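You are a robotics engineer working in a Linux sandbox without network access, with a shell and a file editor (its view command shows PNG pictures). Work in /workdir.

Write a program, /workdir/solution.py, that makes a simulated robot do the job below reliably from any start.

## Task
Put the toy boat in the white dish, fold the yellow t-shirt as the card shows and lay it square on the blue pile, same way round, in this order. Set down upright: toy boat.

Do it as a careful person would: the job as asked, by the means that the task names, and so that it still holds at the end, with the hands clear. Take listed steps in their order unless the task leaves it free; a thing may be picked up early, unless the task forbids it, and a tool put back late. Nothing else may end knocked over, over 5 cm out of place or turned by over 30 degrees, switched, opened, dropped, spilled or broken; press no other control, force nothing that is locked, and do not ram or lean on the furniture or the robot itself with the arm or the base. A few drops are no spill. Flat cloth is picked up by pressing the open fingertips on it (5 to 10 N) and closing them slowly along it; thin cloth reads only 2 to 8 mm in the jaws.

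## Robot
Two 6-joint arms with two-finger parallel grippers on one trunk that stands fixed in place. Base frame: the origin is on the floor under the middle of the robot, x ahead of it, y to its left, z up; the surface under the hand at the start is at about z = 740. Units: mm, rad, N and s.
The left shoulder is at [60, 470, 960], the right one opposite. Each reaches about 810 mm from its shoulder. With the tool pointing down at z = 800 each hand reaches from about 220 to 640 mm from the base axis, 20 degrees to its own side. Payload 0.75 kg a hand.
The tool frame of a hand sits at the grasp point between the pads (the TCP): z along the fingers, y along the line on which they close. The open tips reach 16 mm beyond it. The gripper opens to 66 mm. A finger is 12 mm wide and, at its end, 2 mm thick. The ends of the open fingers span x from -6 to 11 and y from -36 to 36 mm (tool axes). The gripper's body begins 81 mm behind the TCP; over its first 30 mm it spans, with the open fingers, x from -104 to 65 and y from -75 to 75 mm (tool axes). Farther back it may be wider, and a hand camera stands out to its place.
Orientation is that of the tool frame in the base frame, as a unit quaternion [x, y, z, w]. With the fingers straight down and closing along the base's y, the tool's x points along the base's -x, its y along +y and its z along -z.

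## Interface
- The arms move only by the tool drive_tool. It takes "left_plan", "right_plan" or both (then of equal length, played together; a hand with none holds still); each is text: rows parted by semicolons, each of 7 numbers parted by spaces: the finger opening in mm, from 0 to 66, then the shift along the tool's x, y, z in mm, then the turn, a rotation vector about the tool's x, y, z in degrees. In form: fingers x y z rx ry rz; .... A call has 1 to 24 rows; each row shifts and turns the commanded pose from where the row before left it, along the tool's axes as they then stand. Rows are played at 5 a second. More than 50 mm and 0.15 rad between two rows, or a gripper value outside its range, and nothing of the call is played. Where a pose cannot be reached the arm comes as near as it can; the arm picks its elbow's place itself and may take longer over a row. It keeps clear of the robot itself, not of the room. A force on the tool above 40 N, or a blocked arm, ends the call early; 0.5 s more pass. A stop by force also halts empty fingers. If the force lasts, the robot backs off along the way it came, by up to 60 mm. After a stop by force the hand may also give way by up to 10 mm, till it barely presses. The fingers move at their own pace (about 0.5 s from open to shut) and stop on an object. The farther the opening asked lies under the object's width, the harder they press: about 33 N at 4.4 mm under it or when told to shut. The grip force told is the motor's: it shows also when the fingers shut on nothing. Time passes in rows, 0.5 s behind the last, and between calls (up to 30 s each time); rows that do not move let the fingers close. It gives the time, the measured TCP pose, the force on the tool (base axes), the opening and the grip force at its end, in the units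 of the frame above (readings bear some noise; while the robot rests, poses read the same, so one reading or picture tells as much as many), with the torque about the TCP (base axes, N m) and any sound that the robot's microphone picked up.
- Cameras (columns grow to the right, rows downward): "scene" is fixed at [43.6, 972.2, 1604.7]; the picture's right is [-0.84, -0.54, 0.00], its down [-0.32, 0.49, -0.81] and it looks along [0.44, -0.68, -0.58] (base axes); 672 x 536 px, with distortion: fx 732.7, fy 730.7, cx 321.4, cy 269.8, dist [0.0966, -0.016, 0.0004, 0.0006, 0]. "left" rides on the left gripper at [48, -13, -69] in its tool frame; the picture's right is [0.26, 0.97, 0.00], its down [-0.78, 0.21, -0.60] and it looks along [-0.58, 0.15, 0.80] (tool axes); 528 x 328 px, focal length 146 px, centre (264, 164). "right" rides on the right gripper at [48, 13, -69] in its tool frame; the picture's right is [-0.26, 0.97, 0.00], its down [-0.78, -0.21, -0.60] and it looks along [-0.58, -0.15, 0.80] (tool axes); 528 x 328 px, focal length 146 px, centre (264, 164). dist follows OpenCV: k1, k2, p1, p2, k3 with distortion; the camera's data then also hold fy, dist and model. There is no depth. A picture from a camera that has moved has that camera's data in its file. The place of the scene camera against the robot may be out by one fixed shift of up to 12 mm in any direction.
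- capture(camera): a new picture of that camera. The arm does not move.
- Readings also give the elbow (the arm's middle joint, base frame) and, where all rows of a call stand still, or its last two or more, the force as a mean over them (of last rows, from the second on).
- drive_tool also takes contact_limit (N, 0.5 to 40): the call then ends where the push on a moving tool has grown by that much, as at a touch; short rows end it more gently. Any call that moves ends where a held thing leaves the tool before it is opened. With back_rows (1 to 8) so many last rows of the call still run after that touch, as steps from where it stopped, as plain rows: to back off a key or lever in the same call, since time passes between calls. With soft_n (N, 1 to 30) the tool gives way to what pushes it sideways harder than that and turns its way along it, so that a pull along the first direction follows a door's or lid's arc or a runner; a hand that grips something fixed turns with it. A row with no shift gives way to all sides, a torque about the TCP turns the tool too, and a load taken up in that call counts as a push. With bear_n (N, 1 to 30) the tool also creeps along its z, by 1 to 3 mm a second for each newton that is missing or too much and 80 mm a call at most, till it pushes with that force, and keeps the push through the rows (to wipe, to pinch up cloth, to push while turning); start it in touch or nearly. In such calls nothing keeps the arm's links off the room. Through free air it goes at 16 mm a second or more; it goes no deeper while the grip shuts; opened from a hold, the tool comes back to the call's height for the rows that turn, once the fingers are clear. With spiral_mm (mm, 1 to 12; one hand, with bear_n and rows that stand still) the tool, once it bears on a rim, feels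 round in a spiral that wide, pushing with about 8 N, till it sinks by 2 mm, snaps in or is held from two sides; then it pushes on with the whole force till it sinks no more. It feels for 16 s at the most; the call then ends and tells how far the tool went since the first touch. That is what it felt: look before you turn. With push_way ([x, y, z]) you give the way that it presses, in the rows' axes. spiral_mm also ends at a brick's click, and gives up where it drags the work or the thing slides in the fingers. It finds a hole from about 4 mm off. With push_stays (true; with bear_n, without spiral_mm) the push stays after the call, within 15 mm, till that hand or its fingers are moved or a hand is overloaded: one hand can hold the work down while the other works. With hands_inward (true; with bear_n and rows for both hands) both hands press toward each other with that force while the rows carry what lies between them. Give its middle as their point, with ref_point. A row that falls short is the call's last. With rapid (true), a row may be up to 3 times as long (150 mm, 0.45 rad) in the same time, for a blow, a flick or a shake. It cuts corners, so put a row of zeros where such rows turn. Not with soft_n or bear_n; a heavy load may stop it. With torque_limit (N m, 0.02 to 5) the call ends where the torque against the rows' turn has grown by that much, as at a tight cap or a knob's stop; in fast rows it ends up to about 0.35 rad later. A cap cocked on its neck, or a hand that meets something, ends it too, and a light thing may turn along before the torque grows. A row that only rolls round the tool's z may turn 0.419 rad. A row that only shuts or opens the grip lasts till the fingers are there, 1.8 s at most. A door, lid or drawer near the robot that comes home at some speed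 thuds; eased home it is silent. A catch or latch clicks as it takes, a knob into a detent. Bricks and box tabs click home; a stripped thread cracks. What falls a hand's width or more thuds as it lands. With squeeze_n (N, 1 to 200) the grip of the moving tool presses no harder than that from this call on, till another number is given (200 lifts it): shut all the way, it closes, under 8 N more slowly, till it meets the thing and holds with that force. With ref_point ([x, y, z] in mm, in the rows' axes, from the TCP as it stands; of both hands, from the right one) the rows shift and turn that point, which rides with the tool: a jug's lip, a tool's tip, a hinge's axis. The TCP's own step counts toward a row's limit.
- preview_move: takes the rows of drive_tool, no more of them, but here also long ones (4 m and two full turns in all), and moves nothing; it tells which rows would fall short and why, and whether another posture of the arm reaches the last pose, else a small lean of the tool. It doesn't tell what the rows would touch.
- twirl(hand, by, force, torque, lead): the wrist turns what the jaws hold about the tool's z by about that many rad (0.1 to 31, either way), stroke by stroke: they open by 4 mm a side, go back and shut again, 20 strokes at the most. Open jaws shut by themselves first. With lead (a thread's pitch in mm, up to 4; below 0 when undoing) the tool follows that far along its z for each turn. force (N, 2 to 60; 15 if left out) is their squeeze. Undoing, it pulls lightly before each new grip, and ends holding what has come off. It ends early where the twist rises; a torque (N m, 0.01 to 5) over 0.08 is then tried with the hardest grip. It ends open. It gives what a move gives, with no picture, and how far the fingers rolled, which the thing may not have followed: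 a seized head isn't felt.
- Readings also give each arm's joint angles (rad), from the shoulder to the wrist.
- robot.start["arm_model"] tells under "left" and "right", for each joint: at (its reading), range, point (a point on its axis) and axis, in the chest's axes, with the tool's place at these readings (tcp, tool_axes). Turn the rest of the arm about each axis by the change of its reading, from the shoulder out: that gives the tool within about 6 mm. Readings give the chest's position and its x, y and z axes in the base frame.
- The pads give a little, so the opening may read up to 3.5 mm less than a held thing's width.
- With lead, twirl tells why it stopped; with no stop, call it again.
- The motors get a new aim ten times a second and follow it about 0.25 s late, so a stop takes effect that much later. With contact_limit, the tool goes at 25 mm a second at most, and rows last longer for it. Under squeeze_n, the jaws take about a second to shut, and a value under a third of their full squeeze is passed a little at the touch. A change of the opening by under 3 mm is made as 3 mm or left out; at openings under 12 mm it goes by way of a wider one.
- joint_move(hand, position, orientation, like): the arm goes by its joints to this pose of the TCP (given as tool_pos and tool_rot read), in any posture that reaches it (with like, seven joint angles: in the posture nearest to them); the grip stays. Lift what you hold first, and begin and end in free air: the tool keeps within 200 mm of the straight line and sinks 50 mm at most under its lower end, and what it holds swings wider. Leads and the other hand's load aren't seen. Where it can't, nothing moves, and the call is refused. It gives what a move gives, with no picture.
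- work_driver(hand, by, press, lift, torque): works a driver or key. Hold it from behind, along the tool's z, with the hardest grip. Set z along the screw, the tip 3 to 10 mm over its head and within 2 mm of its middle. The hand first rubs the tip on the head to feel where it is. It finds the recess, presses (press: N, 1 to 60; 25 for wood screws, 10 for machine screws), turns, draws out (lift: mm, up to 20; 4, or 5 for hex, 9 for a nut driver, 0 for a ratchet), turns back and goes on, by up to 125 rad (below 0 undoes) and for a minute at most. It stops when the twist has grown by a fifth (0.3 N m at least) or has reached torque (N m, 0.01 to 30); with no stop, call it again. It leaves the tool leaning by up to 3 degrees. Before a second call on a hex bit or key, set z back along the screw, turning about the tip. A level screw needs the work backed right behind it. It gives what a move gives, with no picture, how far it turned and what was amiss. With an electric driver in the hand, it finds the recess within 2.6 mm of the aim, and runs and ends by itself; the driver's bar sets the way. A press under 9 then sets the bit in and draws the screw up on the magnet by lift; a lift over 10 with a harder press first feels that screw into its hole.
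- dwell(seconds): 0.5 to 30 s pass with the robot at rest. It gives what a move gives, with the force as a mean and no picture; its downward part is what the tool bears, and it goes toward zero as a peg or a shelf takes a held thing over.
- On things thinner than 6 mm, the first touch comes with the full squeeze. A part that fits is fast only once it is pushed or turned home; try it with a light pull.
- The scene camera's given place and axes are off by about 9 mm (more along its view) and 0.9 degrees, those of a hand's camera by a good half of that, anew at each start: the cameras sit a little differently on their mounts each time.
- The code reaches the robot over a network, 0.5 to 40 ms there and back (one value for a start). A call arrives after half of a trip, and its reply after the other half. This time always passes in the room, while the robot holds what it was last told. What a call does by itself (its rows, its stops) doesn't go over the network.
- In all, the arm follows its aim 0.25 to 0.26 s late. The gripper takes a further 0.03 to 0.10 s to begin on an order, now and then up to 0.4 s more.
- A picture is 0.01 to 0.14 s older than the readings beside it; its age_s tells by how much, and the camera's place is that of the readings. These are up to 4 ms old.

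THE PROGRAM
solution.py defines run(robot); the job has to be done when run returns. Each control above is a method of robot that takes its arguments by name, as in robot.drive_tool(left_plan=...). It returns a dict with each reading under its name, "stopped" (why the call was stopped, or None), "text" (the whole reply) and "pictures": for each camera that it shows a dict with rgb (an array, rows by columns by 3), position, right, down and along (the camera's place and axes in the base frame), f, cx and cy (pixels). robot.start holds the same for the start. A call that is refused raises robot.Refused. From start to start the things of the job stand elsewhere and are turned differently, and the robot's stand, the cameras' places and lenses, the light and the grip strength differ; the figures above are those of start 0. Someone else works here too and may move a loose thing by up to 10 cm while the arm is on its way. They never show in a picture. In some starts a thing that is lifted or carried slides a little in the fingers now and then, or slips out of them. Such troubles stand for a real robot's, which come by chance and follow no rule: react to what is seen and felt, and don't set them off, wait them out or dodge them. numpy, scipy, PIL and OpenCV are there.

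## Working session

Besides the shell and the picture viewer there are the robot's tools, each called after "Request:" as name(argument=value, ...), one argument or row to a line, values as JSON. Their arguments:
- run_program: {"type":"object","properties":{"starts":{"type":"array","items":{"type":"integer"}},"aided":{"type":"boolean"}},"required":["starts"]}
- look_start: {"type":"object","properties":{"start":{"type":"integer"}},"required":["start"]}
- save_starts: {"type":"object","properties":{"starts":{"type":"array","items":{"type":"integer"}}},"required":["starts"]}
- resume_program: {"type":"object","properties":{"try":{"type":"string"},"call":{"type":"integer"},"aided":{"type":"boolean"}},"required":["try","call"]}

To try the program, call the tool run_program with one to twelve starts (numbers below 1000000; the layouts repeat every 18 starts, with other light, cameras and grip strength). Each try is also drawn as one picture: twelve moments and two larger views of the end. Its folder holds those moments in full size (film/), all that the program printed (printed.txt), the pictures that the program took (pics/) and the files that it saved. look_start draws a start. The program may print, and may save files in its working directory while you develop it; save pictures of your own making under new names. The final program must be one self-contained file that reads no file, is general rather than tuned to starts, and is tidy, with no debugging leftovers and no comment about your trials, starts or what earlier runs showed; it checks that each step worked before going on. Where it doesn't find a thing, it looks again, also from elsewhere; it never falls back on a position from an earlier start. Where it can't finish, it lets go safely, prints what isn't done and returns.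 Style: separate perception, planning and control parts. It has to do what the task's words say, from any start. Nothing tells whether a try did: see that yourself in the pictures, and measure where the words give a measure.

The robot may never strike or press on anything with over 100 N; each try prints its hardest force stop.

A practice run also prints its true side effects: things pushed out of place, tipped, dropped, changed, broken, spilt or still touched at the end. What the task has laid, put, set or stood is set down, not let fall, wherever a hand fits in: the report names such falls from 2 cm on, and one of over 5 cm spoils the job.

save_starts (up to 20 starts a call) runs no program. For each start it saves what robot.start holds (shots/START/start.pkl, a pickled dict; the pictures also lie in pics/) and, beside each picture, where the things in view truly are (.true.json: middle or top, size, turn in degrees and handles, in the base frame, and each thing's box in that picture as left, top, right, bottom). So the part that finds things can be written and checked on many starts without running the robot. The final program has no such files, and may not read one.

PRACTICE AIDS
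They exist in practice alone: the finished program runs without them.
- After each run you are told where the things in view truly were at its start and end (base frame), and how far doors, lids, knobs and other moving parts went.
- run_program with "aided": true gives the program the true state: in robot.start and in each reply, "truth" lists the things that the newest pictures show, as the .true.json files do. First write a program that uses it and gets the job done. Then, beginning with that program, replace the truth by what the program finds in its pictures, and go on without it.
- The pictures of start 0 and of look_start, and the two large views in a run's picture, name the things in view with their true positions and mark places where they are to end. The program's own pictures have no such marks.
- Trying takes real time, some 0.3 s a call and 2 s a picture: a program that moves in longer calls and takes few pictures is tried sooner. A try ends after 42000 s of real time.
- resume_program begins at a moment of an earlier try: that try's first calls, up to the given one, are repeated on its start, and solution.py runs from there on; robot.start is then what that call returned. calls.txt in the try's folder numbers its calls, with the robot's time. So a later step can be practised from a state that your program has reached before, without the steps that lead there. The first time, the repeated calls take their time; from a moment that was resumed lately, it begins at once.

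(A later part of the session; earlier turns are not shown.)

```bash
cd /workdir; cat dev/src/p55_clothplan.py dev/src/p70_cloth.py
```

```text
# ======================================================================================
# Planning: where the shirt is laid
# ======================================================================================

PINCH_REACH = 720.0
EDGE_INSET, NUDGE_INSET = 12.0, 20.0
SHIRT_FOOTPRINT = traced([(0, 52), (45, 135), (110, 222), (190, 195), (180, 158), (430, 156), (430, -156),
                          (180, -158), (190, -195), (110, -222), (45, -135), (0, -52)], 30)


def spare_reach(hand, tips):
    """How much farther from its shoulder the hand could bring its fingertips; less so close to the trunk."""
    tips = np.asarray(tips)
    most = np.interp(tips[..., 2] - TABLE_Z, [0, 50, 160, 260, 360, 460, 520], [722, 752, 778, 778, 768, 740, 718])
    cramped = np.maximum(280 - tips[..., 0], 0) * (tips[..., 2] < TRUNK_TOP)
    return most - 0.5 * cramped - norm(tips[..., :2] - SHOULDER[hand][:2])


def shift_into_reach(tips):
    """The same small shift added to all of {hand: point}, so that the hands get there."""
    shift = np.zeros(3)
    for _ in range(20):
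        for hand, tip in tips.items():
            shift[:2] += direction(azimuth(hand, tip + shift)) * min(spare_reach(hand, tip + shift), 0)
            shift[0] += max(215 - (tip + shift)[0], 0) * (tip[2] < TRUNK_TOP + 20)
    return {hand: tip + shift for hand, tip in tips.items()}


def free_table(room):
    """For each cell of the ROOM grid, how far cloth lying there is from harm."""
    return np.minimum.reduce([room.pile.distance(ROOM.xy), room.dish.distance(ROOM.xy) - 12,
                              room.card.distance(ROOM.xy) - 10, ROOM.depth(ROOM.fill(room.table)) + 30,
                              ROOM.xy[..., 0] - TRUNK_FACE])


def margins(room, origins, yaw, footprint, reaches):
    """For each origin, the room to spare round a footprint and in the (hand, point, distance) reaches."""
    spare = [ROOM.sample(free_table(room), origins[:, None] + turned(footprint, yaw), -100.0).min(axis=1)]
    spare += [most - norm(origins + turned(point, yaw) - SHOULDER[hand][:2]) for hand, point, most in reaches]
    return -10 * np.logaddexp.reduce(-np.array(spare) / 10)


def best_frame(room, grid, yaws, footprint, reaches):
    """Of the frames with an origin on the grid and one of the yaws (degrees), the one with most to spare."""
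    origins, yaws = grid.xy.reshape(-1, 2), np.radians(yaws)
    spare = np.array([margins(room, origins, yaw, footprint, reaches) for yaw in yaws])
    best_yaw, best_origin = np.unravel_index(spare.argmax(), spare.shape)
    print('best_frame', origins[best_origin], np.degrees(yaws[best_yaw]), spare.max())  #DBG
    return Frame(origins[best_origin], yaws[best_yaw])


def plan_open_lay(room):
    """Where a shirt that hangs from two tips first touches the table; it is laid from there along -u."""
    footprint = traced([(-350, 250), (-290, 250), (-240, 175), (-90, 175), (-90, -175), (-240, -175),
                        (-290, -250), (-350, -250)], 30)
    return best_frame(room, Grid((480, -340), (660, 0), 10), np.arange(-15, 31, 5), footprint,
                      [("left", (0, 200), 735), ("right", (0, -200), 735),
                       ("left", (-110, 150), 690), ("right", (-110, -150), 690)])


def plan_hem_swap(room):
    """Where the hem is put down so that either hand reaches either corner; u points away from the body."""
    footprint = traced([(20, 170), (20, -170), (-250, -170), (-250, 170), (20, 170)], 30)
    return best_frame(room, Grid((340, -140), (460, 60), 10), np.arange(70, 101, 5), footprint,
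                      [(hand, (0, v), PINCH_REACH) for hand in HANDS for v in (-150, 150)] + [("left", (-180, 150), 750)])


def plan_sleeve_grasps(cloth, room, tried):
    """The two tips of the cloth that are likeliest its sleeves: sharp, far apart and away from the hem.

    A heap's longest lobe is rather the collar. Pairs of points in `tried` come last.
    """
    tips, hem = cloth.tips(), cloth.stitched_edge()
    worth = np.array([400 * sharpness for _, _, sharpness in tips])
    points = np.array([tip for tip, _, _ in tips]).reshape(-1, 2)
    if len(tips) > 2 and CLOTH.area(cloth.mask) < 45000:
        worth[np.argmax(norm(points - cloth.points.mean(axis=0)) + worth)] -= 120
    elif len(hem) >= 30:
        worth -= 200 * (norm(points[:, None] - hem).min(axis=1) < 70)

    def score(pair):
        ends = points[list(pair)]
        repeats = sum(norm(ends[:, None] - earlier).min(axis=0).max() < 55 for earlier in tried)
        return worth[list(pair)].sum() + norm(ends[0] - ends[1]) - 300 * repeats + 0.1 * (ends[0, 1] - ends[1, 1])

    for pair in sorted(itertools.permutations(range(len(tips)), 2), key=score, reverse=True):
        grasps = {hand: off_the_things(room, Grasp(points[k] + direction(tips[k][1]) * 16, tips[k][1]))
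                  for hand, k in zip(HANDS, pair)}
        if None not in grasps.values() and takeable(room, grasps):
            return grasps
    return None


def takeable(room, grasps):
    """Whether both hands can pinch at their grasps at once, without crossing."""
    apart = grasps["left"].point - grasps["right"].point
    return (all(norm(grasp.point - SHOULDER[hand][:2]) < PINCH_REACH for hand, grasp in grasps.items())
            and apart[1] > -80 and norm(apart) > 140 and pinch_poses(room, grasps, TABLE_Z) is not None)


def plan_strip(room, frame, sleeve):
    """Where to draw the shirt by its left side, so that both hands reach what the later folds need."""
    footprint = traced([(15, 55), (45, 85), (430, 90), (440, 0), (430, -100), (45, -85), (15, -55)], 30)
    reaches = [("left", (420, 70), 672), ("left", (80, 70), 735), ("right", (420, -70), 700), ("right", (210, -72), 700)]
    shifts = Grid((-40, 0), (40, 120), 5).xy.reshape(-1, 2)
    best, best_score = frame, -np.inf
    for turn in np.radians(np.arange(-6, 9, 2)):
        pulls = shifts[(np.abs(shifts[:, 0]) <= 10 + shifts[:, 1]) & (shifts[:, 1] + turn * LENGTH >= 0)]
        origins = frame.world(pulls)
        score = (np.minimum(margins(room, origins, frame.yaw + turn, footprint, reaches), 0)
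                 - np.maximum(235 - origins[:, 0], 0) / 3 - 0.15 * norm(pulls) - 40 * abs(turn))
        score[(origins + turned(sleeve, frame.yaw + turn))[:, 0] < min(212, frame.world(sleeve)[0] - 0.1)] = -np.inf
        if score.max() > best_score:
            best, best_score = Frame(origins[score.argmax()], frame.yaw + turn), score.max()
    return best


def hem_path(frame, tip, yaw):
    """Points that take a pinched corner of the hem over toward the collar.

    Jaws that close across the strip leave a loop of slack, so such a hand stops earlier.
    """
    start, v = frame.local(tip)
    end = 82 + 60 * np.cos(yaw - frame.yaw) ** 2
    share, heights = np.array([0.04, 0.2, 0.45, 0.68, 0.88, 1.0]), np.array([30, 80, 112, 112, 76, 44])
    return np.column_stack([frame.world([(start + (end - start) * t, v) for t in share]), TABLE_Z + heights])


def laying_path(length):
    """(u, height, step) for hands that lay a hanging package down, centred on u = 0 and collar toward +u."""
    first, last = length / 2 - 12, 28 - length / 2
    return np.array([(first, length + 20, 34), (first - 4, length - 8, 12), ((first + last) / 2, length / 2 + 4, 22),
                     (last + 16, 42, 22), (last, 14, 14)])


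def plan_pile_shift(pile, top, length, span):
    """How far the pile has to come to its right before both hands can lay the package on it."""
    path = laying_path(length)
    for aside in np.arange(0.0, 240.0, 4.0):
        if all(spare_reach(hand, np.column_stack([pile.world(path[:, :2] * (1, 0) - (0, MIRROR[hand] * span / 2 + aside)),
                                                  top + path[:, 1]])).min() >= 0 for hand in HANDS):
            return aside
    raise OutOfReach("the pile is out of reach")


def pushing_poses(pile, by):
    """First and last pose of two spread fingertips that push the pile sideways, `by` to its left."""
    way = np.sign(by)
    axes = tool_axes(pile.yaw - np.pi / 2, -0.35 * way)
    touch = -way * (pile.size[1] / 2 + 11)
    return [tip_pose(at_height(pile.world((-4, v)), TABLE_Z + 11), axes) for v in (touch - 26 * way, touch + by)]


def dragged(package, point, pull):
    """Where a flat thing ends up that is drawn along by one point (given in its own axes)."""
    gyration = (package.size ** 2).sum() / 12
    for _ in range(10):
        lever = left_of(turned(point, package.yaw))
        turn = lever @ pull / 10 / (gyration + lever @ lever)
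        package = Box(package.centre + pull / 10 - lever * turn, package.yaw + turn, package.size)
    return package


def misplacement(package, pile):
    """How far the package's corners are at most from where they would be if it lay square on the pile."""
    return np.abs(pile.local(package.corners()) - pile.local(pile._replace(size=package.size).corners())).max()


def plan_nudge(package, pile):
    """(grasp, pull) near the package's rim that draws it best onto the pile, or None."""
    inner = Box(np.zeros(2), 0.0, package.size - 2 * NUDGE_INSET).corners()
    best, best_miss = None, misplacement(package, pile) - 3
    for start, end in zip(inner, np.roll(inner, 1, axis=0)):
        along = package.yaw + heading(end - start)
        for point in np.linspace(start, end, 12)[2:-2]:
            grasp, pull = Grasp(package.world(point), along), pile.world(point) - package.world(point)
            miss = misplacement(dragged(package, point, pull), pile)
            trails = unit(pull) @ unit(grasp.point - package.centre) > (0.6 if norm(pull) > 30 else -0.1)
            if miss < best_miss and trails and pile.distance(grasp.point) < -8:
                best, best_miss = (grasp, pull), miss
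    return best


def plan_flat_lay(room):
    """The shirt's frame for folding: both hands must reach the hem, and the collar's end as well."""
    return best_frame(room, Grid((200, -400), (380, -100), 6), np.arange(10, 56, 3), SHIRT_FOOTPRINT,
                      [("left", (10, 146), 712), ("left", (415, 78), PINCH_REACH), ("left", (60, 70), PINCH_REACH),
                       ("right", (420, -146), PINCH_REACH), ("right", (415, -78), PINCH_REACH)])


# ======================================================================================
# The job: handling cloth
# ======================================================================================

class Mishap(Trouble):
    """The cloth did not do what a step expected; it has to be looked at afresh."""


class ClothHands:
    """Pinches, carries and lets go of cloth with one hand or both.

    `tips` and `axes` hold where the last planned leg leaves each hand that grips the cloth.
    """

    def __init__(self, bench):
        self.bench, self.arms = bench, bench.arms
        self.tips, self.axes = {}, {}

    def _press_and_shut(self, poses, opening):
        arms = self.arms
        self.bench.travel({h: moved(pose, UP * 45) for h, pose in poses.items()}, dict.fromkeys(poses, opening))
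        arms.move(Leg({h: moved(pose, UP * 16) for h, pose in poses.items()}, step=15))
        if any(arms.tip(hand)[2] > tip_of(pose)[2] + 32 for hand, pose in poses.items()):
            raise Mishap("something is in the fingers' way")
        arms.settle(list(poses), tries=1)
        arms.move(Leg({h: moved(pose, -UP * 2) for h, pose in poses.items()}, step=9))
        arms.move(Leg(grips=dict.fromkeys(poses, opening), rows=4), bear_n=7.0)
        t0 = arms.time  #DBG
        steps = np.linspace(opening, SHUT, int(np.ceil(opening / 9)) + 1)[1:]
        arms.move(*(Leg({h: moved(pose, UP * (1.1 * k - 1)) for h, pose in poses.items()}, dict.fromkeys(poses, grip))
                    for k, grip in enumerate([*steps, SHUT])))
        print('  shut %.1f' % (arms.time - t0), *[(h, arms.opening[h], arms.robot.last[h + '_grasp_force'], tip_of(poses[h]), arms.tip(h) - tip_of(poses[h]), round(np.degrees(yaw_of(poses[h].R))), round(np.degrees(np.arccos(-poses[h].R[2, 2])))) for h in poses])  #DBG
        arms.adrift.update(poses)

    def pinch(self, grasps, opening=32.0, z=TABLE_Z):
        """Pinches up cloth with each hand at its grasp; one that stays empty tries farther inside."""
        for inset in (0.0, 10.0, 22.0):
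            todo = {hand: inside(grasp, inset) for hand, grasp in grasps.items() if hand not in self.tips}
            poses = pinch_poses(self.bench.room, todo, z, {hand: self.arms.goal[hand] for hand in self.tips})
            if poses is None and len(todo) == 2:
                return self._pinch_in_turn(grasps, opening)
            if poses is None:
                raise Mishap("the cloth is out of reach")
            self._press_and_shut(poses, opening)
            for hand, pose in poses.items():
                self.tips[hand], self.axes[hand] = tip_of(pose), pose.R
            self.bench.busy = set(self.tips)
            empty = [hand for hand in poses if self.arms.opening[hand] < 1.0]
            if not empty:
                return
            self.release(empty)
        raise Mishap("the fingers don't catch the cloth")

    def _pinch_in_turn(self, grasps, opening):
        """For grasps close together: the right hand takes hold first, then leans out of the left one's way."""
        self.pinch({"right": grasps["right"]}, opening)
        toward = heading(grasps["left"].point - grasps["right"].point)
        self.axes["right"] = leaned(self.arms.goal["right"], 0.55, toward).R
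        self.carry(self.shift(UP * 20, 15))
        self.pinch({"left": grasps["left"]}, opening)

    def leg(self, tips, step=30.0):
        """Takes the fingertips straight to {hand: point}."""
        self.tips.update(tips)
        return [Leg({hand: tip_pose(tip, self.axes[hand]) for hand, tip in tips.items()}, step=step)]

    def shift(self, by, step=30.0):
        return self.leg({hand: tip + by for hand, tip in self.tips.items()}, step)

    def span(self):
        return norm(self.tips["left"] - self.tips["right"])

    def lift_apart(self, height, span):
        """Raises both hands and draws them at least `span` apart."""
        out = unit(self.tips["left"] - self.tips["right"]) * max(span - self.span(), 0) / 2
        return self.leg({hand: tip + UP * height - MIRROR[hand] * out for hand, tip in self.tips.items()})

    def arc(self, ends, heights, end_z):
        """Takes the fingertips to {hand: place} on half an ellipse each, as a page is turned."""
        starts, legs = dict(self.tips), []
        self.axes = {hand: tool_axes(yaw_of(self.axes[hand])) for hand in ends}
        for angle in np.linspace(0, np.pi, 7)[1:]:
            share, floor = (1 - np.cos(angle)) / 2, np.interp(angle, [0, np.pi / 2], [TABLE_Z + 5, end_z])
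            legs += self.leg({h: at_height(starts[h][:2] * (1 - share) + ends[h] * share, floor + heights[h] * np.sin(angle))
                              for h in ends}, 22)
        return legs

    def pair(self, frame, u, span, z, step, upright=False):
        """Takes both hands to either side of a frame's axis, turning them about their middle."""
        middle, apart = (self.tips["left"] + self.tips["right"]) / 2, self.tips["left"] - self.tips["right"]
        turn = wrap(frame.yaw + np.pi / 2 - heading(apart))
        pieces, legs = int(abs(turn) / 0.35) + 1, []
        for t in np.arange(1, pieces + 1) / pieces:
            half = at_height(direction(heading(apart) + turn * t), 0) * (norm(apart) * (1 - t) + span * t) / 2
            centre = middle * (1 - t) + at_height(frame.world((u, 0)), z) * t
            tips = shift_into_reach({"left": centre + half, "right": centre - half})
            for hand in HANDS:
                self.axes[hand] = rot_z(turn / pieces) @ self.axes[hand]
                if upright:
                    natural = azimuth(hand, tips[hand])
                    self.axes[hand] = tool_axes(natural + np.clip(wrap(yaw_of(self.axes[hand]) - natural), -0.9, 0.9))
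            legs += self.leg(tips, step)
        return legs

    def carry(self, *ways):
        """Plays lists of legs and checks that the cloth is still held."""
        if not self.arms.move(*itertools.chain(*ways)) or any(self.arms.opening[hand] < 0.6 for hand in self.tips):
            raise Mishap("the cloth slipped or the move was cut short")

    def release(self, hands=None, opening=28.0, away={}):
        """Opens the fingers and lifts them off, first a little way aside if `away` says so."""
        arms, hands = self.arms, hands or list(self.tips)
        if not hands:
            return
        aside = {hand: moved(arms.goal[hand], at_height(away.get(hand, (0, 0)), 0)) for hand in hands}
        arms.move(Leg(grips=dict.fromkeys(hands, opening)), Leg(),
                  *(Leg({hand: moved(aside[hand], UP * rise) for hand in hands}, step=step) for rise, step in ((6, 15), (70, 32))))
        for hand in hands:
            del self.tips[hand]
        self.bench.busy = set(self.tips)
```

```bash
cd /workdir; cat dev/src/p80_fold.py dev/src/p85_stack.py
```

```text
# ======================================================================================
# The job: folding the shirt
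# ======================================================================================

LEFT_OUTLINE = np.vstack([COLLAR, SHOULDER_SEAM, SIDE_SEAM, HEM[HEM[:, 1] > -60]])


class Folder:
    """Folds the face-down shirt: both sides in, then the hem to the collar."""

    def __init__(self, bench, hands, frame):
        self.bench, self.hands, self.frame = bench, hands, frame
        self.half = bench.room.pile.size[1] / 2 + 3
        self.cloth = None

    def look(self, outline, tag=''):
        shots = []
        for u in (70, 320):
            shots += self.bench.look({"right": at_height(self.frame.world((u, 0)), TABLE_Z)}, 400, self.frame.yaw)
        self.cloth = Cloth(shots, self.bench.room, TABLE_Z + 10)
        self.frame = self.cloth.fit(outline, self.frame)
        print('frame', self.frame.centre, round(np.degrees(self.frame.yaw), 1), ' '.join('%d:%d/%d' % (u, self.cloth.edge(self.frame, u, 1), self.cloth.edge(self.frame, u, -1)) for u in range(40, 440, 40)))  #DBG
        DBG.show(tag, self.cloth, [], [self.frame.world(outline)] + [self.frame.world(traced([(0, v), (432, v)])) for v in (-self.half, self.half)])  #DBG

    def corner(self, side):
        return self.frame.local(self.cloth.farthest(turned((1, side), self.frame.yaw), band=26))

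    def sleeve(self, side):
        """The outermost place on a sleeve that the fingers can get at."""
        cloth, room = self.cloth, self.bench.room
        rim = cloth.points[(np.abs(cloth.depth(cloth.points) - 12) < 2) & (cloth.points[:, 0] > 215)
                           & (room.pile.distance(cloth.points) > 36)]
        local = self.frame.local(rim)
        return local[np.argmax(side * local[:, 1] - 0.012 * (local[:, 0] - 130) ** 2)]

    def turn_in(self, side, points, onto=None):
        """Folds one side over its fold line, holding it at {hand: point}; the shirt is first drawn `onto` a new frame."""
        hands, frame, ends, heights = self.hands, self.frame, {}, {}
        hands.pinch({hand: Grasp(frame.world(point), frame.yaw - side * np.pi / 2) for hand, point in points.items()})
        if onto is not None:
            self.frame = frame = onto
            hands.carry(hands.leg({hand: at_height(frame.world(point), TABLE_Z + 15) for hand, point in points.items()}, 16))
        for hand, (u, v) in points.items():
            flap = side * v - self.half
            ends[hand] = frame.world((u - 2, side * (self.half - 0.86 * flap - (15 if u > 300 else 0))))
            heights[hand] = max(0.72 * flap, 50)
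        hands.carry(hands.arc(ends, heights, TABLE_Z + 13))
        hands.release(opening=24, away=dict.fromkeys(points, turned((0, -10 * side), frame.yaw)))

    def seam(self, side, u):
        return np.array([u, side * (self.cloth.edge(self.frame, u, side) - EDGE_INSET)])

    def sides(self):
        self.look(FLAT_OUTLINE, 'flat')
        self.turn_in(-1, {"right": self.sleeve(-1)})
        self.look(LEFT_OUTLINE, 'r1')
        self.turn_in(-1, {"right": self.seam(-1, 380)})
        self.look(LEFT_OUTLINE, 'r2')
        sleeve = self.sleeve(1)
        self.turn_in(1, {"right": sleeve, "left": self.corner(1)}, plan_strip(self.bench.room, self.frame, sleeve))

    def strip(self):
        return np.vstack([COLLAR, HEM[np.abs(HEM[:, 1]) < 60]] + [traced([(60, v), (400, v)], 20) for v in (-self.half, self.half)])

    def hem(self):
        """Rolls the hem's half over the collar's, low and taut so that it lies down smooth."""
        self.look(self.strip(), 'strip')
        hands, frame = self.hands, self.frame
        corners = {"left": self.corner(1), "right": self.corner(-1)}
        print('hem', corners)  #DBG
        hands.pinch({hand: Grasp(frame.world(corners[hand]), frame.yaw + np.pi, frame.yaw + MIRROR[hand] * 1.2)
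                     for hand in HANDS}, 36)
        paths = {hand: hem_path(frame, hands.tips[hand], yaw_of(hands.axes[hand])) for hand in HANDS}
        hands.carry(*(hands.leg(shift_into_reach({hand: paths[hand][k] for hand in HANDS}), step)
                      for k, step in enumerate((15, 25, 25, 25, 20, 12))))
        DBG.scene('hemdown')  #DBG
        hands.release(opening=24, away=dict.fromkeys(HANDS, turned((-8, 0), frame.yaw)))

    def package(self, tag='package'):
        shots = self.bench.look({"right": at_height(self.frame.world((70, 0)), TABLE_Z)}, 400, self.frame.yaw)
        self.cloth = Cloth(shots, self.bench.room, TABLE_Z + 18)
        box = folded_box(self.cloth.mask, self.frame.yaw)
        print('package', box)  #DBG
        DBG.show(tag, self.cloth, [], [traced(np.vstack([box.corners(), box.corners()[:1]]))])  #DBG
        return box


# ======================================================================================
# The job: onto the pile
# ======================================================================================

class Stacker:
    """Turns the folded shirt over onto the pile and squares it there."""

    def __init__(self, bench, hands):
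        self.bench, self.hands = bench, hands

    def view(self, box):
        target = at_height(box.world((-40, 0)), self.bench.room.pile_z)
        return self.bench.look({"left": target}, 390, box.yaw)

    def find_pile(self):
        """Measures the pile from straight above, just before it is covered."""
        room = self.bench.room
        pile = room.pile
        for _ in range(3):
            blue = largest(blue_mask(self.view(pile), room.pile_z - 6))
            seen, pile = pile, folded_box(blue, pile.yaw)
            print('pile', pile, DBG.R.truth.get('folded blue t-shirt', {}).get('centre'), DBG.R.truth.get('folded blue t-shirt', {}).get('yaw'))  #DBG
            if norm(seen.centre - pile.centre) < 20:
                break
        self.bench.room = room._replace(pile=pile)

    def push_pile(self, by):
        """Slides the pile along the table, to its left by so much (to its right if negative)."""
        arms, room = self.hands.arms, self.bench.room
        first, last = pushing_poses(room.pile, by)
        self.bench.travel({"left": moved(first, UP * 90)}, {"left": OPEN})
        arms.move(Leg({"left": moved(first, UP * 6)}, step=25))
        arms.settle(["left"], tries=1)
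        arms.move(Leg({"left": first}), Leg({"left": last}, step=10))
        print('pushed', by, arms.tip('left') - tip_of(last), arms.force['left'])  #DBG
        arms.settle(["left"], 4.0, 1)
        back = moved(last, unit(first.p - last.p) * 26)
        arms.move(Leg({"left": back}, step=20), Leg({"left": moved(back, UP * 100)}))
        self.bench.room = room._replace(pile=room.pile._replace(centre=room.pile.world((0, by))))

    def fetch_pile(self, package):
        """Brings the pile within both hands' reach; gives the place where it stood."""
        self.find_pile()
        home = self.bench.room.pile
        for _ in range(3):
            aside = plan_pile_shift(self.bench.room.pile, self.bench.room.pile_z, package.size[0], package.size[1] - 34)
            if aside <= 4:
                break
            self.push_pile(-aside - 6)
            self.find_pile()
        return home

    def turn_over(self, package):
        """Lifts the package by its fold, and lays it collar first so that its underside comes up."""
        hands, length, top = self.hands, package.size[0], self.bench.room.pile_z
        edge, half = length / 2 - EDGE_INSET, package.size[1] / 2 - 22
        hands.pinch({hand: Grasp(package.world((edge, -MIRROR[hand] * half)), package.yaw + np.pi, package.yaw + MIRROR[hand] * np.pi / 2)
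                     for hand in HANDS}, 48)
        span = hands.span() + 10
        lay = self.bench.room.pile
        hands.carry(*(hands.pair(package, u, span, z, step) for u, z, step in
                      ((edge - 10, TABLE_Z + 50, 17), (0, TABLE_Z + length - 20, 25), (-30, top + length + 20, 22))))
        over, *down = laying_path(length)
        hands.carry(hands.pair(lay, over[0], span, top + over[1], over[2]))
        DBG.scene('over')  #DBG
        hands.carry(*(hands.pair(lay, u, span, top + height, step) for u, height, step in down))
        hands.arms.settle(HANDS, 5.0, 1)
        print('laid', *[(hands.arms.tip(h) - hands.tips[h], hands.arms.opening[h]) for h in HANDS])  #DBG
        hands.release(opening=44, away=dict.fromkeys(HANDS, turned((-6, 0), lay.yaw)))
        return lay

    def look(self, near, tag='pile'):
        """The package's box; the pile's is brought up to date from the blue that shows round it."""
        room, shots = self.bench.room, self.view(near)
        cloth = Cloth(shots, room, room.pile_z + 20)
        box = folded_box(cloth.mask, near.yaw)
        pile = pile_under(room.pile, blue_mask(shots, room.pile_z - 6), Cloth(shots, room, room.pile_z - 6).mask)
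        self.bench.room = room._replace(pile=pile)
        print('on pile', box, pile, 'off', pile.local(box.centre), round(np.degrees(box.yaw - pile.yaw), 1), round(misplacement(box, pile), 1))  #DBG
        DBG.show(tag, cloth, [], [traced(np.vstack([b.corners(), b.corners()[:1]])) for b in (box, pile)])  #DBG
        return box

    def nudge(self, grasp, pull):
        """Draws the package along by a pinch near its rim, and smooths that pleat out again."""
        hands, top = self.hands, self.bench.room.pile_z
        print('nudge', grasp, pull)  #DBG
        hands.pinch({"left": grasp}, 36, top)
        hands.carry(hands.shift(UP * 22, 12), hands.shift(at_height(pull, 0), 12))
        hands.arms.settle(["left"], tries=2)
        hands.carry(hands.shift(-UP * 14, 8))
        hands.release(opening=44)

    def square(self, near):
        package = self.look(near)
        for _ in range(4):
            nudge = plan_nudge(package, self.bench.room.pile)
            if nudge is None or misplacement(package, self.bench.room.pile) < SQUARE_ENOUGH:
                break
            self.nudge(*nudge)
            package = self.look(self.bench.room.pile)
        return package


SQUARE_ENOUGH = 11.0
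```

```bash
cd /workdir; cat dev/src/p75_spread.py dev/src/p60_job.py
```

```text
# ======================================================================================
# The job: spreading the shirt out
# ======================================================================================

HEM_SPAN = 2 * HALF_WIDTH - 24
FREE_SPAN = 272.0


class Spreader:
    """Turns a heap into a shirt that lies flat and face down.

    Stretched between two of its tips and laid down, the shirt soon shows its hem.
    Held by the hem's corners, it hangs open.
    """

    def __init__(self, bench, hands):
        self.bench, self.hands, self.arms = bench, hands, bench.arms
        self.flat = plan_flat_lay(bench.room)
        self.tried, self.wide = [], False

    def overview(self):
        shots = []
        for x in (270, 480):
            shots += self.bench.look({"left": (x, 40, TABLE_Z), "right": (x, -280, TABLE_Z)}, 400, 0.0)
        return Cloth(shots, self.bench.room, TABLE_Z + 5)

    def hang(self, frame, u, span, height, step):
        return self.hands.pair(frame, u, span, TABLE_Z + height, step, upright=True)

    def stretch(self, frame, u, height):
        """Draws the hands apart until the cloth between them holds them back; gives that distance."""
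        hands, arms = self.hands, self.arms
        span = max(hands.span(), FREE_SPAN)
        hands.carry(hands.lift_apart(100, span), self.hang(frame, u, span, height, 44))
        while span < 560 and span - norm(arms.tip("left") - arms.tip("right")) < 42:
            span += 30
            hands.carry(self.hang(frame, u, span, height, 30))
            print('   stretch %.0f %.0f' % (span, norm(arms.tip("left") - arms.tip("right"))))  #DBG
        return norm(arms.tip("left") - arms.tip("right"))

    def open_up(self, cloth):
        """Stretches the shirt between its likely sleeves and lays it down toward the robot."""
        hands, frame = self.hands, plan_open_lay(self.bench.room)
        grasps = plan_sleeve_grasps(cloth, self.bench.room, self.tried)
        if grasps is None:
            raise Trouble("the shirt is out of reach")
        DBG.show('tips', cloth, [g.point for g in grasps.values()], [cloth.stitched_edge()])  #DBG
        self.tried.append([grasp.point for grasp in grasps.values()])
        hands.pinch(grasps)
        span = self.stretch(frame, -150, 460)
        DBG.scene('stretch')  #DBG
        hands.carry(*(self.hang(frame, u, max(span - slack, FREE_SPAN), height, step)
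                      for u, height, slack, step in ((-10, 440, 0, 30), (0, 405, 0, 12), (-270, 130, 0, 42), (-350, 40, 30, 36))))
        self.wide = span > 430 and not self.wide
        self.tried = [] if self.wide else [[tip[:2] for tip in hands.tips.values()]]
        hands.release()

    def lay_flat(self, grasps):
        """Lets the shirt hang from its hem and lays it on the table, collar first."""
        hands, frame = self.hands, self.flat
        hands.pinch(grasps)
        span = max(norm(grasps["left"].point - grasps["right"].point), HEM_SPAN - 10) + 4
        hands.carry(hands.shift(UP * 70), self.hang(frame, 170, span, 380, 40),
                    self.hang(frame, 10, span, 465, 36), self.hang(frame, -10, span, 450, 12))
        DBG.scene('hem')  #DBG
        hands.carry(*(self.hang(frame, u, span, height, step)
                      for u, height, step in ((-5, 430, 20), (365, 40, 36), (390, 25, 25), (415, 7, 20))))
        hands.release(opening=24, away={hand: turned((8, -8 * MIRROR[hand]), frame.yaw) for hand in HANDS})

    def swap_hem(self, grasps):
        """Turns the hem to where each hand reaches the other's corner; gives those grasps."""
        hands, frame = self.hands, plan_hem_swap(self.bench.room)
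        hands.pinch(grasps)
        hands.carry(hands.shift(UP * 70), self.hang(frame, -180, HEM_SPAN, 220, 40),
                    self.hang(frame, -25, HEM_SPAN, 35, 36), self.hang(frame, 0, HEM_SPAN, 10, 20))
        hands.release(opening=24)
        return hem_grasps(self.overview(), self.bench.room, Frame(frame.world((14 - LENGTH, 0)), frame.yaw), True)

    def run(self):
        """Gives the frame of the shirt once it lies ready for folding."""
        hangs = 0
        for _ in range(ROUNDS):
            cloth = self.overview()
            frame, fit = cloth.find_hem()
            face_up = cloth.printed > 1200
            print('hem fit %.2f' % fit, frame, 'print', cloth.printed)  #DBG
            if fit > 0.85 and not face_up:
                whole = cloth.fit(FLAT_OUTLINE, frame)
                print('whole', whole, cloth.agreement(FLAT_OUTLINE, whole), self.flat)  #DBG
                if cloth.agreement(FLAT_OUTLINE, whole) > 0.8 and near_frame(whole, self.flat):
                    DBG.show('flat', cloth, [], [whole.world(FLAT_OUTLINE)])  #DBG
                    return whole
            try:
                if fit > 0.85 and hangs < 2:
                    hangs += 1
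                    grasps = hem_grasps(cloth, self.bench.room, frame, face_up)
                    DBG.show('hem', cloth, [g.point for g in grasps.values()], [frame.world(HEM_END)])  #DBG
                    if not takeable(self.bench.room, grasps):
                        grasps = self.swap_hem({other(hand): grasp for hand, grasp in grasps.items()})
                    self.lay_flat(grasps)
                else:
                    hangs = 0
                    self.open_up(cloth)
            except (Mishap, OutOfReach) as mishap:
                print("Starting afresh:", mishap)
                self.hands.release()
        raise Trouble("the shirt would not lie flat")


ROUNDS = 10


def hem_grasps(cloth, room, frame, face_up):
    """The hem's corners, each for the hand that has to hold it if the shirt is to be laid face down."""
    grasps = {}
    for hand in HANDS:
        side = MIRROR[hand] if face_up else -MIRROR[hand]
        outward = frame.yaw + side * np.pi / 4
        near = norm(cloth.points - frame.world((LENGTH, side * HALF_WIDTH))) < 110
        if near.any():
            grasps[hand] = off_the_things(room, Grasp(cloth.farthest(direction(outward), near, 24), outward + np.pi))
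        if grasps.get(hand) is None:
            raise Mishap("a corner of the hem can't be taken")
    return grasps


def near_frame(frame, wanted):
    ends = [(0, 0), (LENGTH, 0)]
    return norm(frame.world(ends) - wanted.world(ends)).max() < 55


# ======================================================================================
# The job: looking round
# ======================================================================================

# x, distance to the hand's own side, z, then yaw, lean and its azimuth in degrees inward
SURVEY_VIEWS = [(330, 170, 1090, 0, 8, 0), (400, 170, 1090, 10, 35, 10), (340, 160, 960, -30, 35, -5),
                (460, 190, 970, 45, 25, 50), (400, 320, 1100, 55, 35, 60), (310, 290, 990, 85, 25, 40),
                (400, 350, 950, 15, 35, 45), (340, 410, 1110, 0, 15, 0), (450, 250, 1060, -25, 25, 10),
                (250, 170, 1070, 10, 0, 0)]


def survey_pose(hand, view):
    x, side, z, *angles = view
    yaw, lean, toward = np.radians(angles)
    return Pose(np.array([x, -MIRROR[hand] * side, z], float),
                tool_axes(MIRROR[hand] * yaw, lean, MIRROR[hand] * toward))


def parked(hand):
    return survey_pose(hand, (330, 370, 1000, 15, 0, 0))


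class Bench:
    """The robot at its table: arms, cameras and what stands where."""

    def __init__(self, robot):
        self.arms = Arms(robot)
        self.eyes = self.room = None
        self.busy = set()

    def survey(self):
        """Calibrates arms and cameras on a round of pictures, and finds the things in them."""
        arms, shots = self.arms, []
        for hand in HANDS:
            arms.anchor(hand, survey_pose(hand, SURVEY_VIEWS[0]))
        for view in SURVEY_VIEWS:
            arms.go({hand: survey_pose(hand, view) for hand in HANDS})
            shots += [arms.capture(hand) for hand in HANDS]
        matches = Matches(shots)
        errors, agreeing = calibrate(matches)
        if agreeing < 200:
            raise Trouble("the pictures don't agree well enough to calibrate the arms")
        arms.set_offsets({hand: errors[hand][:6] for hand in HANDS})
        self.eyes = Eyes(arms, shots, errors)
        self.dump = (shots, errors, matches.points())  #DBG
        pile_z = TABLE_Z + 42
        table, card, pile = find_table(shots), find_card(matches.points()), find_pile(shots, pile_z)
        self.room = Room(table, card, pile, pile_z, find_dish(shots, BENCH, [card, pile]))
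        return shots

    def travel(self, poses, grips={}):
        """Takes empty hands to new poses, high enough over the things; the other hand makes room."""
        arms, poses = self.arms, dict(poses)
        for hand in list(poses):
            if other(hand) not in set(poses) | self.busy and norm(arms.goal[other(hand)].p - poses[hand].p) < 420:
                poses[other(hand)] = parked(other(hand))
        for hand in arms.adrift & set(poses):
            arms.move(Leg({hand: moved(arms.goal[hand], UP * max(TABLE_Z + 150 - arms.goal[hand].p[2], 0))}))
            arms.anchor(hand, arms.goal[hand])
        try:
            self._hop(poses, grips)
        except OutOfReach:
            self._hop({hand: parked(hand) for hand in poses}, {})
            self._hop(poses, grips)

    def _hop(self, poses, grips):
        arms, legs = self.arms, []
        for share in (0.15, 0.85):
            via = {}
            for hand, pose in poses.items():
                between = blend(arms.goal[hand], pose, share)
                floor = TABLE_Z + min(125, 30 + 0.6 * norm((pose.p - arms.goal[hand].p)[:2]))
                via[hand] = moved(between, UP * max(floor - between.p[2], 0))
            legs.append(Leg(via, grips if share > 0.5 else {}, TRAVEL_STEP))
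        arms.move(*legs, Leg(poses, step=40), Leg())

    def look(self, targets, distance, yaw=None):
        """One picture for each hand and its target."""
        self.travel({hand: view_pose(hand, target, distance, yaw) for hand, target in targets.items()},
                    {hand: OPEN for hand in targets})
        return [self.eyes.shoot(hand) for hand in targets]


TRAVEL_STEP = 75.0


def nearest_hand(point):
    return min(HANDS, key=lambda hand: norm(point[:2] - SHOULDER[hand][:2]))


# ======================================================================================
# The job: the boat
# ======================================================================================

class BoatJob:
    def __init__(self, bench, shots):
        self.bench, self.arms = bench, bench.arms
        self.shirt = find_yellow(shots, bench.room, TABLE_Z + 25)
        self.boat = find_boat(shots, BENCH, DECK_Z)

    def look_at_boat(self, hand, near):
        shots = self.bench.look({hand: at_height(near, DECK_Z)}, 220)
        return find_boat(shots, Grid.around(near, 150, 1.25), DECK_Z)

    def carry(self, plan):
        hand, arms = plan.hand, self.arms
        rise = {name: UP * 20 * abs(pose.R[2, 1]) for name, pose in (("take", plan.take), ("stand", plan.stand))}
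        take, stand = moved(plan.take, rise["take"]), moved(plan.stand, rise["stand"])
        self.bench.travel({hand: moved(take, UP * 40)}, {hand: 52.0})
        arms.move(Leg({hand: moved(take, UP * 6)}, step=20))
        arms.settle([hand])
        arms.move(Leg({hand: take}), Leg(grips={hand: SHUT}), squeeze_n=20)
        print('grip', arms.opening[hand], arms.tip(hand) - tip_of(take))  #DBG
        if arms.opening[hand] < 12:
            arms.move(Leg(grips={hand: OPEN}), Leg({hand: moved(take, UP * 80)}), squeeze_n=200)
            return False
        route = low_route(tip_of(take)[:2], tip_of(stand)[:2], obstacle_heights(self.bench.room, self.shirt))
        legs = [Leg({hand: tip_pose([x, y, TABLE_Z + 8 + lift], forward(hand, joints).R)}, step=35)
                for joints, (x, y, lift) in zip(np.linspace(inverse(hand, take), inverse(hand, stand), len(route)), route)]
        held = arms.move(*legs, Leg({hand: moved(stand, UP * 12)}, step=20))
        if held:
            arms.settle([hand])
            arms.move(Leg({hand: moved(stand, -UP * 2)}, step=7), Leg())
            print('down', arms.opening[hand], arms.tip(hand) - tip_of(stand), arms.force[hand])  #DBG
        arms.move(Leg(grips={hand: 46.0}), Leg(), Leg({hand: moved(arms.goal[hand], UP * 70)}, step=25), squeeze_n=200)
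        return held

    def run(self):
        near = self.boat.centre
        for _ in range(8):
            room = self.bench.room
            boat = self.look_at_boat(nearest_hand(near), near)
            print('boat', boat)  #DBG
            if room.dish.distance(boat.corners()).max() < -3:
                return
            plan = plan_boat(room, self.shirt, boat)
            self.carry(plan)
            near = self.arms.tip(plan.hand)[:2]
        raise Trouble("the boat is not in the dish")
```

```bash
cd /workdir; cat dev/src/p47_shirt.py dev/src/p50_plan.py
```

```text
# ======================================================================================
# Perception: the yellow shirt
# ======================================================================================
# The shirt's frame has its origin between the collar's tips; u runs to the hem, v to the left.

LENGTH, HALF_WIDTH, ARMPIT = 432.0, 158.0, 185.0
CLOTH = Grid((60, -620), (780, 520), 2.0)


def traced(corners, spacing=10.0):
    """Evenly spaced points along a polyline."""
    corners = np.asarray(corners, float)
    way = np.concatenate([[0], np.cumsum(norm(np.diff(corners, axis=0)))])
    at = np.linspace(0, way[-1], int(way[-1] / spacing) + 2)
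    return np.column_stack([np.interp(at, way, corners[:, k]) for k in (0, 1)])


def mirrored(points):
    return np.asarray(points, float) * [1, -1]


HALF_COLLAR = traced([(13, 0), (10, 25), (1, 49), (15, 65)], 5)
COLLAR = np.vstack([HALF_COLLAR, mirrored(HALF_COLLAR)])
SHOULDER_SEAM = traced([(20, 75), (30, 100), (42, 130)])
SIDE_SEAM = traced([(ARMPIT + 20, HALF_WIDTH), (LENGTH - 30, HALF_WIDTH)])
HEM = traced([(LENGTH, -130), (LENGTH, 130)])
FLAT_OUTLINE = np.vstack([COLLAR, SHOULDER_SEAM, mirrored(SHOULDER_SEAM), SIDE_SEAM, mirrored(SIDE_SEAM), HEM])


HEM_END = np.vstack([HEM, SIDE_SEAM[-12:], mirrored(SIDE_SEAM[-12:])])
HEM_PANEL = Grid((LENGTH - 130, -130), (LENGTH - 34, 130), 4.0).xy.reshape(-1, 2)

Grasp = namedtuple("Grasp", "point inward facing", defaults=(None,))


def outline_of(mask):
    """Points round a mask on the CLOTH grid, 4 mm apart and anticlockwise, and the inward normal at each."""
    cells = max(cv2.findContours(mask.astype(np.uint8), cv2.RETR_EXTERNAL, cv2.CHAIN_APPROX_NONE)[0], key=len)
    ring = CLOTH.xy[cells[:, 0, 1], cells[:, 0, 0]]
    ring = ndimage.gaussian_filter1d(traced(np.vstack([ring, ring[:1]]), 4.0)[:-1], 2.0, axis=0, mode="wrap")
    return ring, turned(unit(np.roll(ring, -2, axis=0) - np.roll(ring, 2, axis=0)), np.pi / 2)


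def folded_box(mask, yaw):
    """The rectangle that the edges of a folded shirt follow, with its first side about along `yaw`."""
    ring, inward = outline_of(CLOTH.fill(hull(CLOTH, CLOTH.opened(mask, 6))))
    yaw += np.angle(np.exp(4j * (heading(inward.T) - yaw)).sum()) / 4
    low, high = np.percentile(turned(ring, -yaw), [7, 93], axis=0)
    return Box(turned((low + high) / 2, yaw), yaw, high - low)


def blue_mask(shots, z):
    picture, quality = mosaic(shots, CLOTH, z)
    return CLOTH.opened(is_blue(picture) & (quality > 0), 2)


def pile_under(pile, blue, cover):
    """The pile's box, moved as little as it takes to hold the blue that shows and to lie under the rest."""
    cover = CLOTH.fill(hull(CLOTH, cover))
    shown = CLOTH.xy[CLOTH.opened(blue & ~cover & (pile.distance(CLOTH.xy) < 110), 4)][::20]
    either = CLOTH.depth(CLOTH.closed(blue | cover, 8))
    rim = np.array([(u, v) for u in (-1, -0.5, 0, 0.5) for v in (-1, 1)] + [(1, 0)]) * (pile.size / 2 - 8)

    def box(x):
        return Box(pile.centre + x[:2], pile.yaw + x[2] / 100, pile.size)

    def misses(x):
        return np.concatenate([np.maximum(box(x).distance(shown) - 5, 0),
                               np.minimum(CLOTH.sample(either, box(x).world(rim), -100.0), 0), 0.2 * x])

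    return box(least_squares(misses, np.zeros(3), jac=slopes(misses)).x)


def slopes(function):
    """The Jacobian of a function that is only smooth over whole millimetres."""
    return lambda x: np.array([function(x + h) - function(x - h) for h in np.eye(len(x))]).T / 2


class Cloth:
    """The yellow shirt as seen from above. Its outline is what the pictures agree on at height z."""

    def __init__(self, shots, room, z):
        self.shots, self.z = shots, z  #DBG
        own = (room.card.distance(CLOTH.xy) > 0) & (room.dish.distance(CLOTH.xy) > -5)
        off_pile = room.pile.distance(CLOTH.xy) > 12
        votes, prints, weights = np.zeros((3,) + CLOTH.shape)
        for shot in shots:
            picture, quality = flatten(shot, CLOTH, z)
            yellow = CLOTH.opened(is_yellow(picture) & own & (quality > 0), 2)
            coloured = is_red(picture) & own | is_blue(picture) & off_pile
            printed = coloured & (CLOTH.depth(yellow) > -30) & (room.dish.distance(CLOTH.xy) > 0)
            shirt = CLOTH.closed(yellow | printed, 4)
            shirt |= (CLOTH.depth(CLOTH.depth(shirt) > -70) > 70) & (CLOTH.depth(CLOTH.opened(printed, 4)) > -80)
            votes += quality * ndimage.binary_fill_holes(shirt)
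            prints += quality * printed
            weights += quality
        self.mask = ndimage.binary_fill_holes(largest(CLOTH.opened(votes > 0.72 * weights, 4)))
        self.printed = CLOTH.area(self.mask & (prints > 0.4 * weights))
        self.depth_map = CLOTH.depth(self.mask)
        self.points = CLOTH.xy[self.mask]
        self.shade = np.log(np.maximum(mosaic(shots, CLOTH, z)[0][..., :2].mean(axis=2), 0.02))

    def depth(self, points):
        return CLOTH.sample(self.depth_map, points, -500.0)

    def fit(self, outline, guess):
        """The frame near `guess` that lays the outline's points best onto the cloth's edge."""
        def misses(x):
            return self.depth(Frame(x[:2], x[2] / 200).world(outline))

        x = np.append(guess.centre, guess.yaw * 200)
        for scale in (25.0, 8.0, 3.0):
            x = least_squares(misses, x, loss="cauchy", f_scale=scale, jac=slopes(misses)).x
        return Frame(x[:2], x[2] / 200)

    def agreement(self, outline, frame, within=9.0):
        """The share of an outline that lies on the cloth's edge."""
        return np.mean(np.abs(self.depth(frame.world(outline))) < within)

    def creasing(self, points):
        """How strongly folds show in the shading at these points; about 0.04 for smooth cloth."""
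        relief = cv2.GaussianBlur(self.shade, None, 1.0) - cv2.GaussianBlur(self.shade, None, 4.0)
        return np.percentile(np.abs(CLOTH.sample(relief, points)), 97)

    def stitched_edge(self):
        """The longest stretch of the outline that has a hem's stitching beside it, as points."""
        ring, inward = outline_of(self.mask)
        shade = CLOTH.sample(self.shade, ring[:, None] + inward[:, None] * np.arange(1.0, 27.0)[:, None])
        line = np.minimum(shade[:, :-10], shade[:, 10:]) - shade[:, 5:-5]
        line = ndimage.median_filter(ndimage.uniform_filter1d(line, 5, axis=0, mode="wrap").max(axis=1), 9, mode="wrap")
        bend = np.abs(wrap(np.roll(heading(inward.T), 4) - np.roll(heading(inward.T), -4)))
        stitched = (line > 0.022) & (bend < 0.6)
        start = np.argmin(stitched)
        return np.roll(ring, -start, axis=0)[largest(np.roll(stitched, -start))]

    def tips(self):
        """The corners and lobes that stick out, as (tip, inward direction, sharpness)."""
        cover = cv2.filter2D(self.mask.astype(np.float32), -1, CLOTH.disc(44) / CLOTH.disc(44).sum())
        rim = CLOTH.xy[self.mask & (self.depth_map < 3)]
        sharpness = 0.5 - CLOTH.sample(cover, rim)
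        found = []
        for k in np.argsort(-sharpness):
            if sharpness[k] > 0.1 and all(norm(rim[k] - tip) > 55 for tip, _, _ in found):
                near = self.points[norm(self.points - rim[k]) < 44]
                found.append((rim[k], heading(near.mean(axis=0) - rim[k]), sharpness[k]))
        return found

    def find_hem(self):
        """The shirt's frame by its hem and the side seams next to it, and how well they fit."""
        best, best_score = None, 0.0
        for (a, _, _), (b, _, _) in itertools.permutations(self.tips(), 2):
            if 1.6 * HALF_WIDTH < norm(a - b) < 2.2 * HALF_WIDTH:
                yaw = heading(a - b) - np.pi / 2
                frame = Frame((a + b) / 2 - LENGTH * direction(yaw), yaw)
                score = np.mean(self.depth(frame.world(HEM_PANEL)) > 0) ** 2
                if score > 0.6:
                    frame = self.fit(HEM_END, frame)
                    score *= self.agreement(HEM_END, frame, 14.0) * min(0.06 / self.creasing(frame.world(HEM_PANEL)), 1)
                    if score > best_score:
                        best, best_score = frame, score
        return best, best_score

    def edge(self, frame, u, side):
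        """How far the cloth reaches to one side of a frame's axis at u (side +1: left, -1: right)."""
        local = frame.local(self.points)
        return (side * local[np.abs(local[:, 0] - u) < 6, 1]).max(initial=0.0)

    def farthest(self, way, among=None, band=18.0):
        """A point just inside the cloth where it reaches out farthest in a direction."""
        points = self.points if among is None else self.points[among]
        reach = points @ unit(way)
        tip = points[np.argmax(reach)]
        return points[(reach > reach.max() - band) & (norm(points - tip) < 2.5 * band)].mean(axis=0)


# ======================================================================================
# Planning: poses of the hands
# ======================================================================================

CAMERA_MOUNT = np.array([48.0, 0.0, -69.0])
DISH_FLOOR, DISH_RIM, BOAT_TOP, HEAP_HEIGHT = 5.0, 22.0, 41.0, 85.0


def least_lean(hand, pose_at, most=1.65):
    """The first of the poses pose_at(lean) that the arm reaches, or None."""
    for lean in np.arange(0.0, most, 0.02):
        pose = pose_at(lean)
        if within_span(hand, pose):
            return pose if reachable(hand, pose) else None
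    return None


def headroom(pose, room):
    """How far the gripper's body stays above the table, the pile, the dish with the boat, and the leaning card."""
    points = body_points(pose)
    card_face = TABLE_Z + 3 * (room.card.local(points)[:, 0] + room.card.size[0] / 2)
    in_dish = room.dish.distance(points)
    floor = np.select([room.card.distance(points) < 0, room.pile.distance(points) < 8, in_dish < -15, in_dish < 8],
                      [card_face, room.pile_z, TABLE_Z + BOAT_TOP, TABLE_Z + DISH_RIM], TABLE_Z)
    return (points[:, 2] - floor).min()


def pinch_choices(room, hand, grasp, z):
    """(cost, pose) with both fingertips level; cheap ones are upright and close along the wanted direction."""
    tip, toward, closing = at_height(grasp.point, z), azimuth(hand, grasp.point), grasp.inward
    yaws, leans = np.meshgrid(closing + np.radians(np.arange(0, 360, 15)), np.arange(-0.6, 0.95, 0.06))
    askew = np.abs(wrap(yaws - toward))
    cost = 0.6 * wrap(2 * (yaws + np.pi / 2 - closing)) ** 2 / 4 + leans ** 2 + 0.01 * askew
    if grasp.facing is not None:
        cost[np.abs(wrap(yaws - grasp.facing)) > 1.2] = np.inf
    setback = np.moveaxis(direction(yaws) * np.sin(leans), 0, -1) * (WRIST_TO_TCP + TCP_TO_TIP)
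    cost[(norm(tip[:2] - SHOULDER[hand][:2] - setback) > WRIST_SPAN) | (askew > 2.1)] = np.inf
    choices = []
    for k in np.flatnonzero(np.isfinite(cost)):
        pose = tip_pose(tip, tool_axes(yaws.flat[k], leans.flat[k]))
        clear = headroom(pose, room) if reachable(hand, pose) else 0.0
        if clear > 2:
            choices.append((cost.flat[k] + 0.05 * max(16 - clear, 0), pose))
    return sorted(choices, key=lambda choice: choice[0])


def pinch_poses(room, grasps, z, holding={}):
    """Poses for one or two hands that pinch, clear of each other and of a hand that is holding; or None."""
    choices = {hand: pinch_choices(room, hand, grasp, z) for hand, grasp in grasps.items()}
    if len(grasps) + len(holding) > 1:
        choices = {hand: own[:40] + own[40::4] for hand, own in choices.items()}
    choices.update({hand: [(0.0, pose)] for hand, pose in holding.items()})
    for choice in sorted(itertools.product(*choices.values()), key=lambda pair: sum(c[0] for c in pair)):
        poses = [pose for _, pose in choice]
        if len(poses) == 1 or hand_gap(*poses) > 16:
            return dict(zip(grasps, poses))
    return None


def off_the_things(room, grasp):
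    """The grasp moved into the cloth as far as it takes for the fingers to miss the pile and the dish."""
    for inset in np.arange(0.0, 61.0, 5.0):
        point = inside(grasp, inset).point
        if room.pile.distance(point) > 36 and room.dish.distance(point) > 24 and point[0] > 212:
            return inside(grasp, inset)
    return None


def inside(grasp, inset):
    return grasp._replace(point=grasp.point + direction(grasp.inward) * inset)


def view_pose(hand, target, distance, yaw=None):
    """Has the hand's camera look at a point, from as steeply above as it can."""
    toward = azimuth(hand, target)

    def pose_at(lean):
        axes = tool_axes(toward if yaw is None else yaw, lean, toward)
        sight = axes @ unit([-0.07, 0.0, 1.0])
        return Pose(np.asarray(target, float) - sight * distance - axes @ CAMERA_MOUNT, axes)

    return least_lean(hand, pose_at, 1.2)


def moved(pose, shift):
    return Pose(pose.p + shift, pose.R)


# ======================================================================================
# Planning: the boat
# ======================================================================================

DECK_Z = TABLE_Z + 15

Berth = namedtuple("Berth", "centre z yaw cost")
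Carry = namedtuple("Carry", "hand take stand")


def boat_grip(hand, tip, yaw, pitch):
    """A pose that closes across a hull lying along `yaw`, rolled only as far as the reach demands."""
    side = yaw + np.copysign(np.pi / 2, wrap(azimuth(hand, tip) - yaw))
    roll_axis = np.array([np.sin(side), -np.cos(side), 0.0])
    return least_lean(hand, lambda roll: tip_pose(tip, from_rotvec(roll_axis * roll) @ tool_axes(yaw, pitch)), 0.6)


def plan_boat_carry(hand, boat, berths):
    """Poses to take the boat and to stand it in one of the berths, with the jaws as level as can be."""
    hold = np.array([-0.1 * boat.size[0], 0.0])
    best, best_cost = None, np.inf
    for flip, pitch in itertools.product((0, np.pi), np.arange(0.0, 0.8, 0.1)):
        take = boat_grip(hand, at_height(boat.world(hold), TABLE_Z + 5), boat.yaw + flip, pitch)
        if take is None or abs(wrap(boat.yaw + flip - azimuth(hand, boat.centre))) > 2.0:
            continue
        for berth, nod in itertools.product(berths, (0.0, -0.15, 0.15, -0.3, 0.3)):
            cost = take.R[2, 1] ** 2 + 0.1 * pitch ** 2 + nod ** 2 + berth.cost
            if cost < best_cost:
                tip = at_height(berth.centre + turned(hold, berth.yaw - flip), berth.z + 5 + 20 * abs(nod))
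                stand = boat_grip(hand, tip, berth.yaw, pitch + nod)
                if stand is not None and cost + stand.R[2, 1] ** 2 < best_cost:
                    best, best_cost = Carry(hand, take, stand), cost + stand.R[2, 1] ** 2
    return best


def plan_boat(room, shirt, boat):
    """Straight into the dish if one hand can do that well, else first to where the other takes over."""
    nearest = min(HANDS, key=lambda hand: norm(room.dish.centre - SHOULDER[hand][:2]))
    direct = plan_boat_carry(nearest, boat, dish_berths(nearest, room.dish))
    if direct is not None and abs(direct.take.R[2, 1]) < 0.33:
        return direct
    return plan_boat_carry(other(nearest), boat, handover_berths(other(nearest), room, shirt, boat)) or direct


def dish_berths(hand, dish):
    return [Berth(dish.centre, TABLE_Z + DISH_FLOOR, azimuth(hand, dish.centre) + off, 0.02 * abs(off))
            for off in (0, -0.3, 0.3, -0.6, 0.6)]


def handover_berths(hand, room, shirt, boat):
    """Free spots on the table where the other hand can take the boat over and go on to the dish."""
    taker, spots = other(hand), ROOM.xy[::5, ::5].reshape(-1, 2)
    heap = ROOM.depth(shirt)
    free = np.minimum.reduce([room.dish.distance(spots), room.pile.distance(spots), -ROOM.sample(heap, spots),
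                              room.card.distance(spots) - 40, ROOM.sample(ROOM.depth(ROOM.fill(room.table)), spots)])
    reach = np.maximum(*(norm(spots - SHOULDER[h][:2]) for h in HANDS))
    over_heap = (ROOM.sample(heap, np.linspace(spots, room.dish.centre, 8)) > 0).mean(axis=0)
    way = norm(spots - boat.centre) + norm(spots - room.dish.centre)
    cost = (np.maximum(reach - 600, 0) + 6 * np.maximum(45 - free, 0) + 0.5 * way + 400 * over_heap) / 1000
    berths = []
    for index in np.argsort(cost)[:12]:
        spot = spots[index]
        lean = max(norm(spot - SHOULDER[taker][:2]) - 560, 0) / 220
        for yaw in np.radians(np.arange(-45, 46, 15)):
            roll = lean * np.sin(yaw - azimuth(taker, spot))
            berths.append(Berth(spot, TABLE_Z, yaw, cost[index] + roll ** 2))
    return berths


def obstacle_heights(room, shirt):
    """How high a carried boat has to be over each cell of the ROOM grid."""
    heights = np.zeros(ROOM.shape)
    for near, height in ((room.dish.distance(ROOM.xy) < 55, DISH_RIM),
                         (room.pile.distance(ROOM.xy) < 55, room.pile_z - TABLE_Z + 8),
                         (ROOM.depth(shirt) > -35, HEAP_HEIGHT)):
        heights[near] = np.maximum(heights[near], height)
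    return heights


def low_route(start, end, heights):
    """Points from start to end, as (x, y, lift), that go round high things rather than over them."""
    best, best_cost = None, np.inf
    share = np.linspace(0, 1, int(norm(end - start) / 30) + 3)
    for bulge in np.arange(-120, 121, 15):
        points = start + np.outer(share, end - start) + np.outer(np.sin(np.pi * share), left_of(unit(end - start))) * bulge
        lift = ndimage.maximum_filter1d(ROOM.sample(heights, points), 3) + 16
        cost = lift.sum() + abs(bulge)
        if cost < best_cost:
            best, best_cost = np.column_stack([points, lift]), cost
    return best
```

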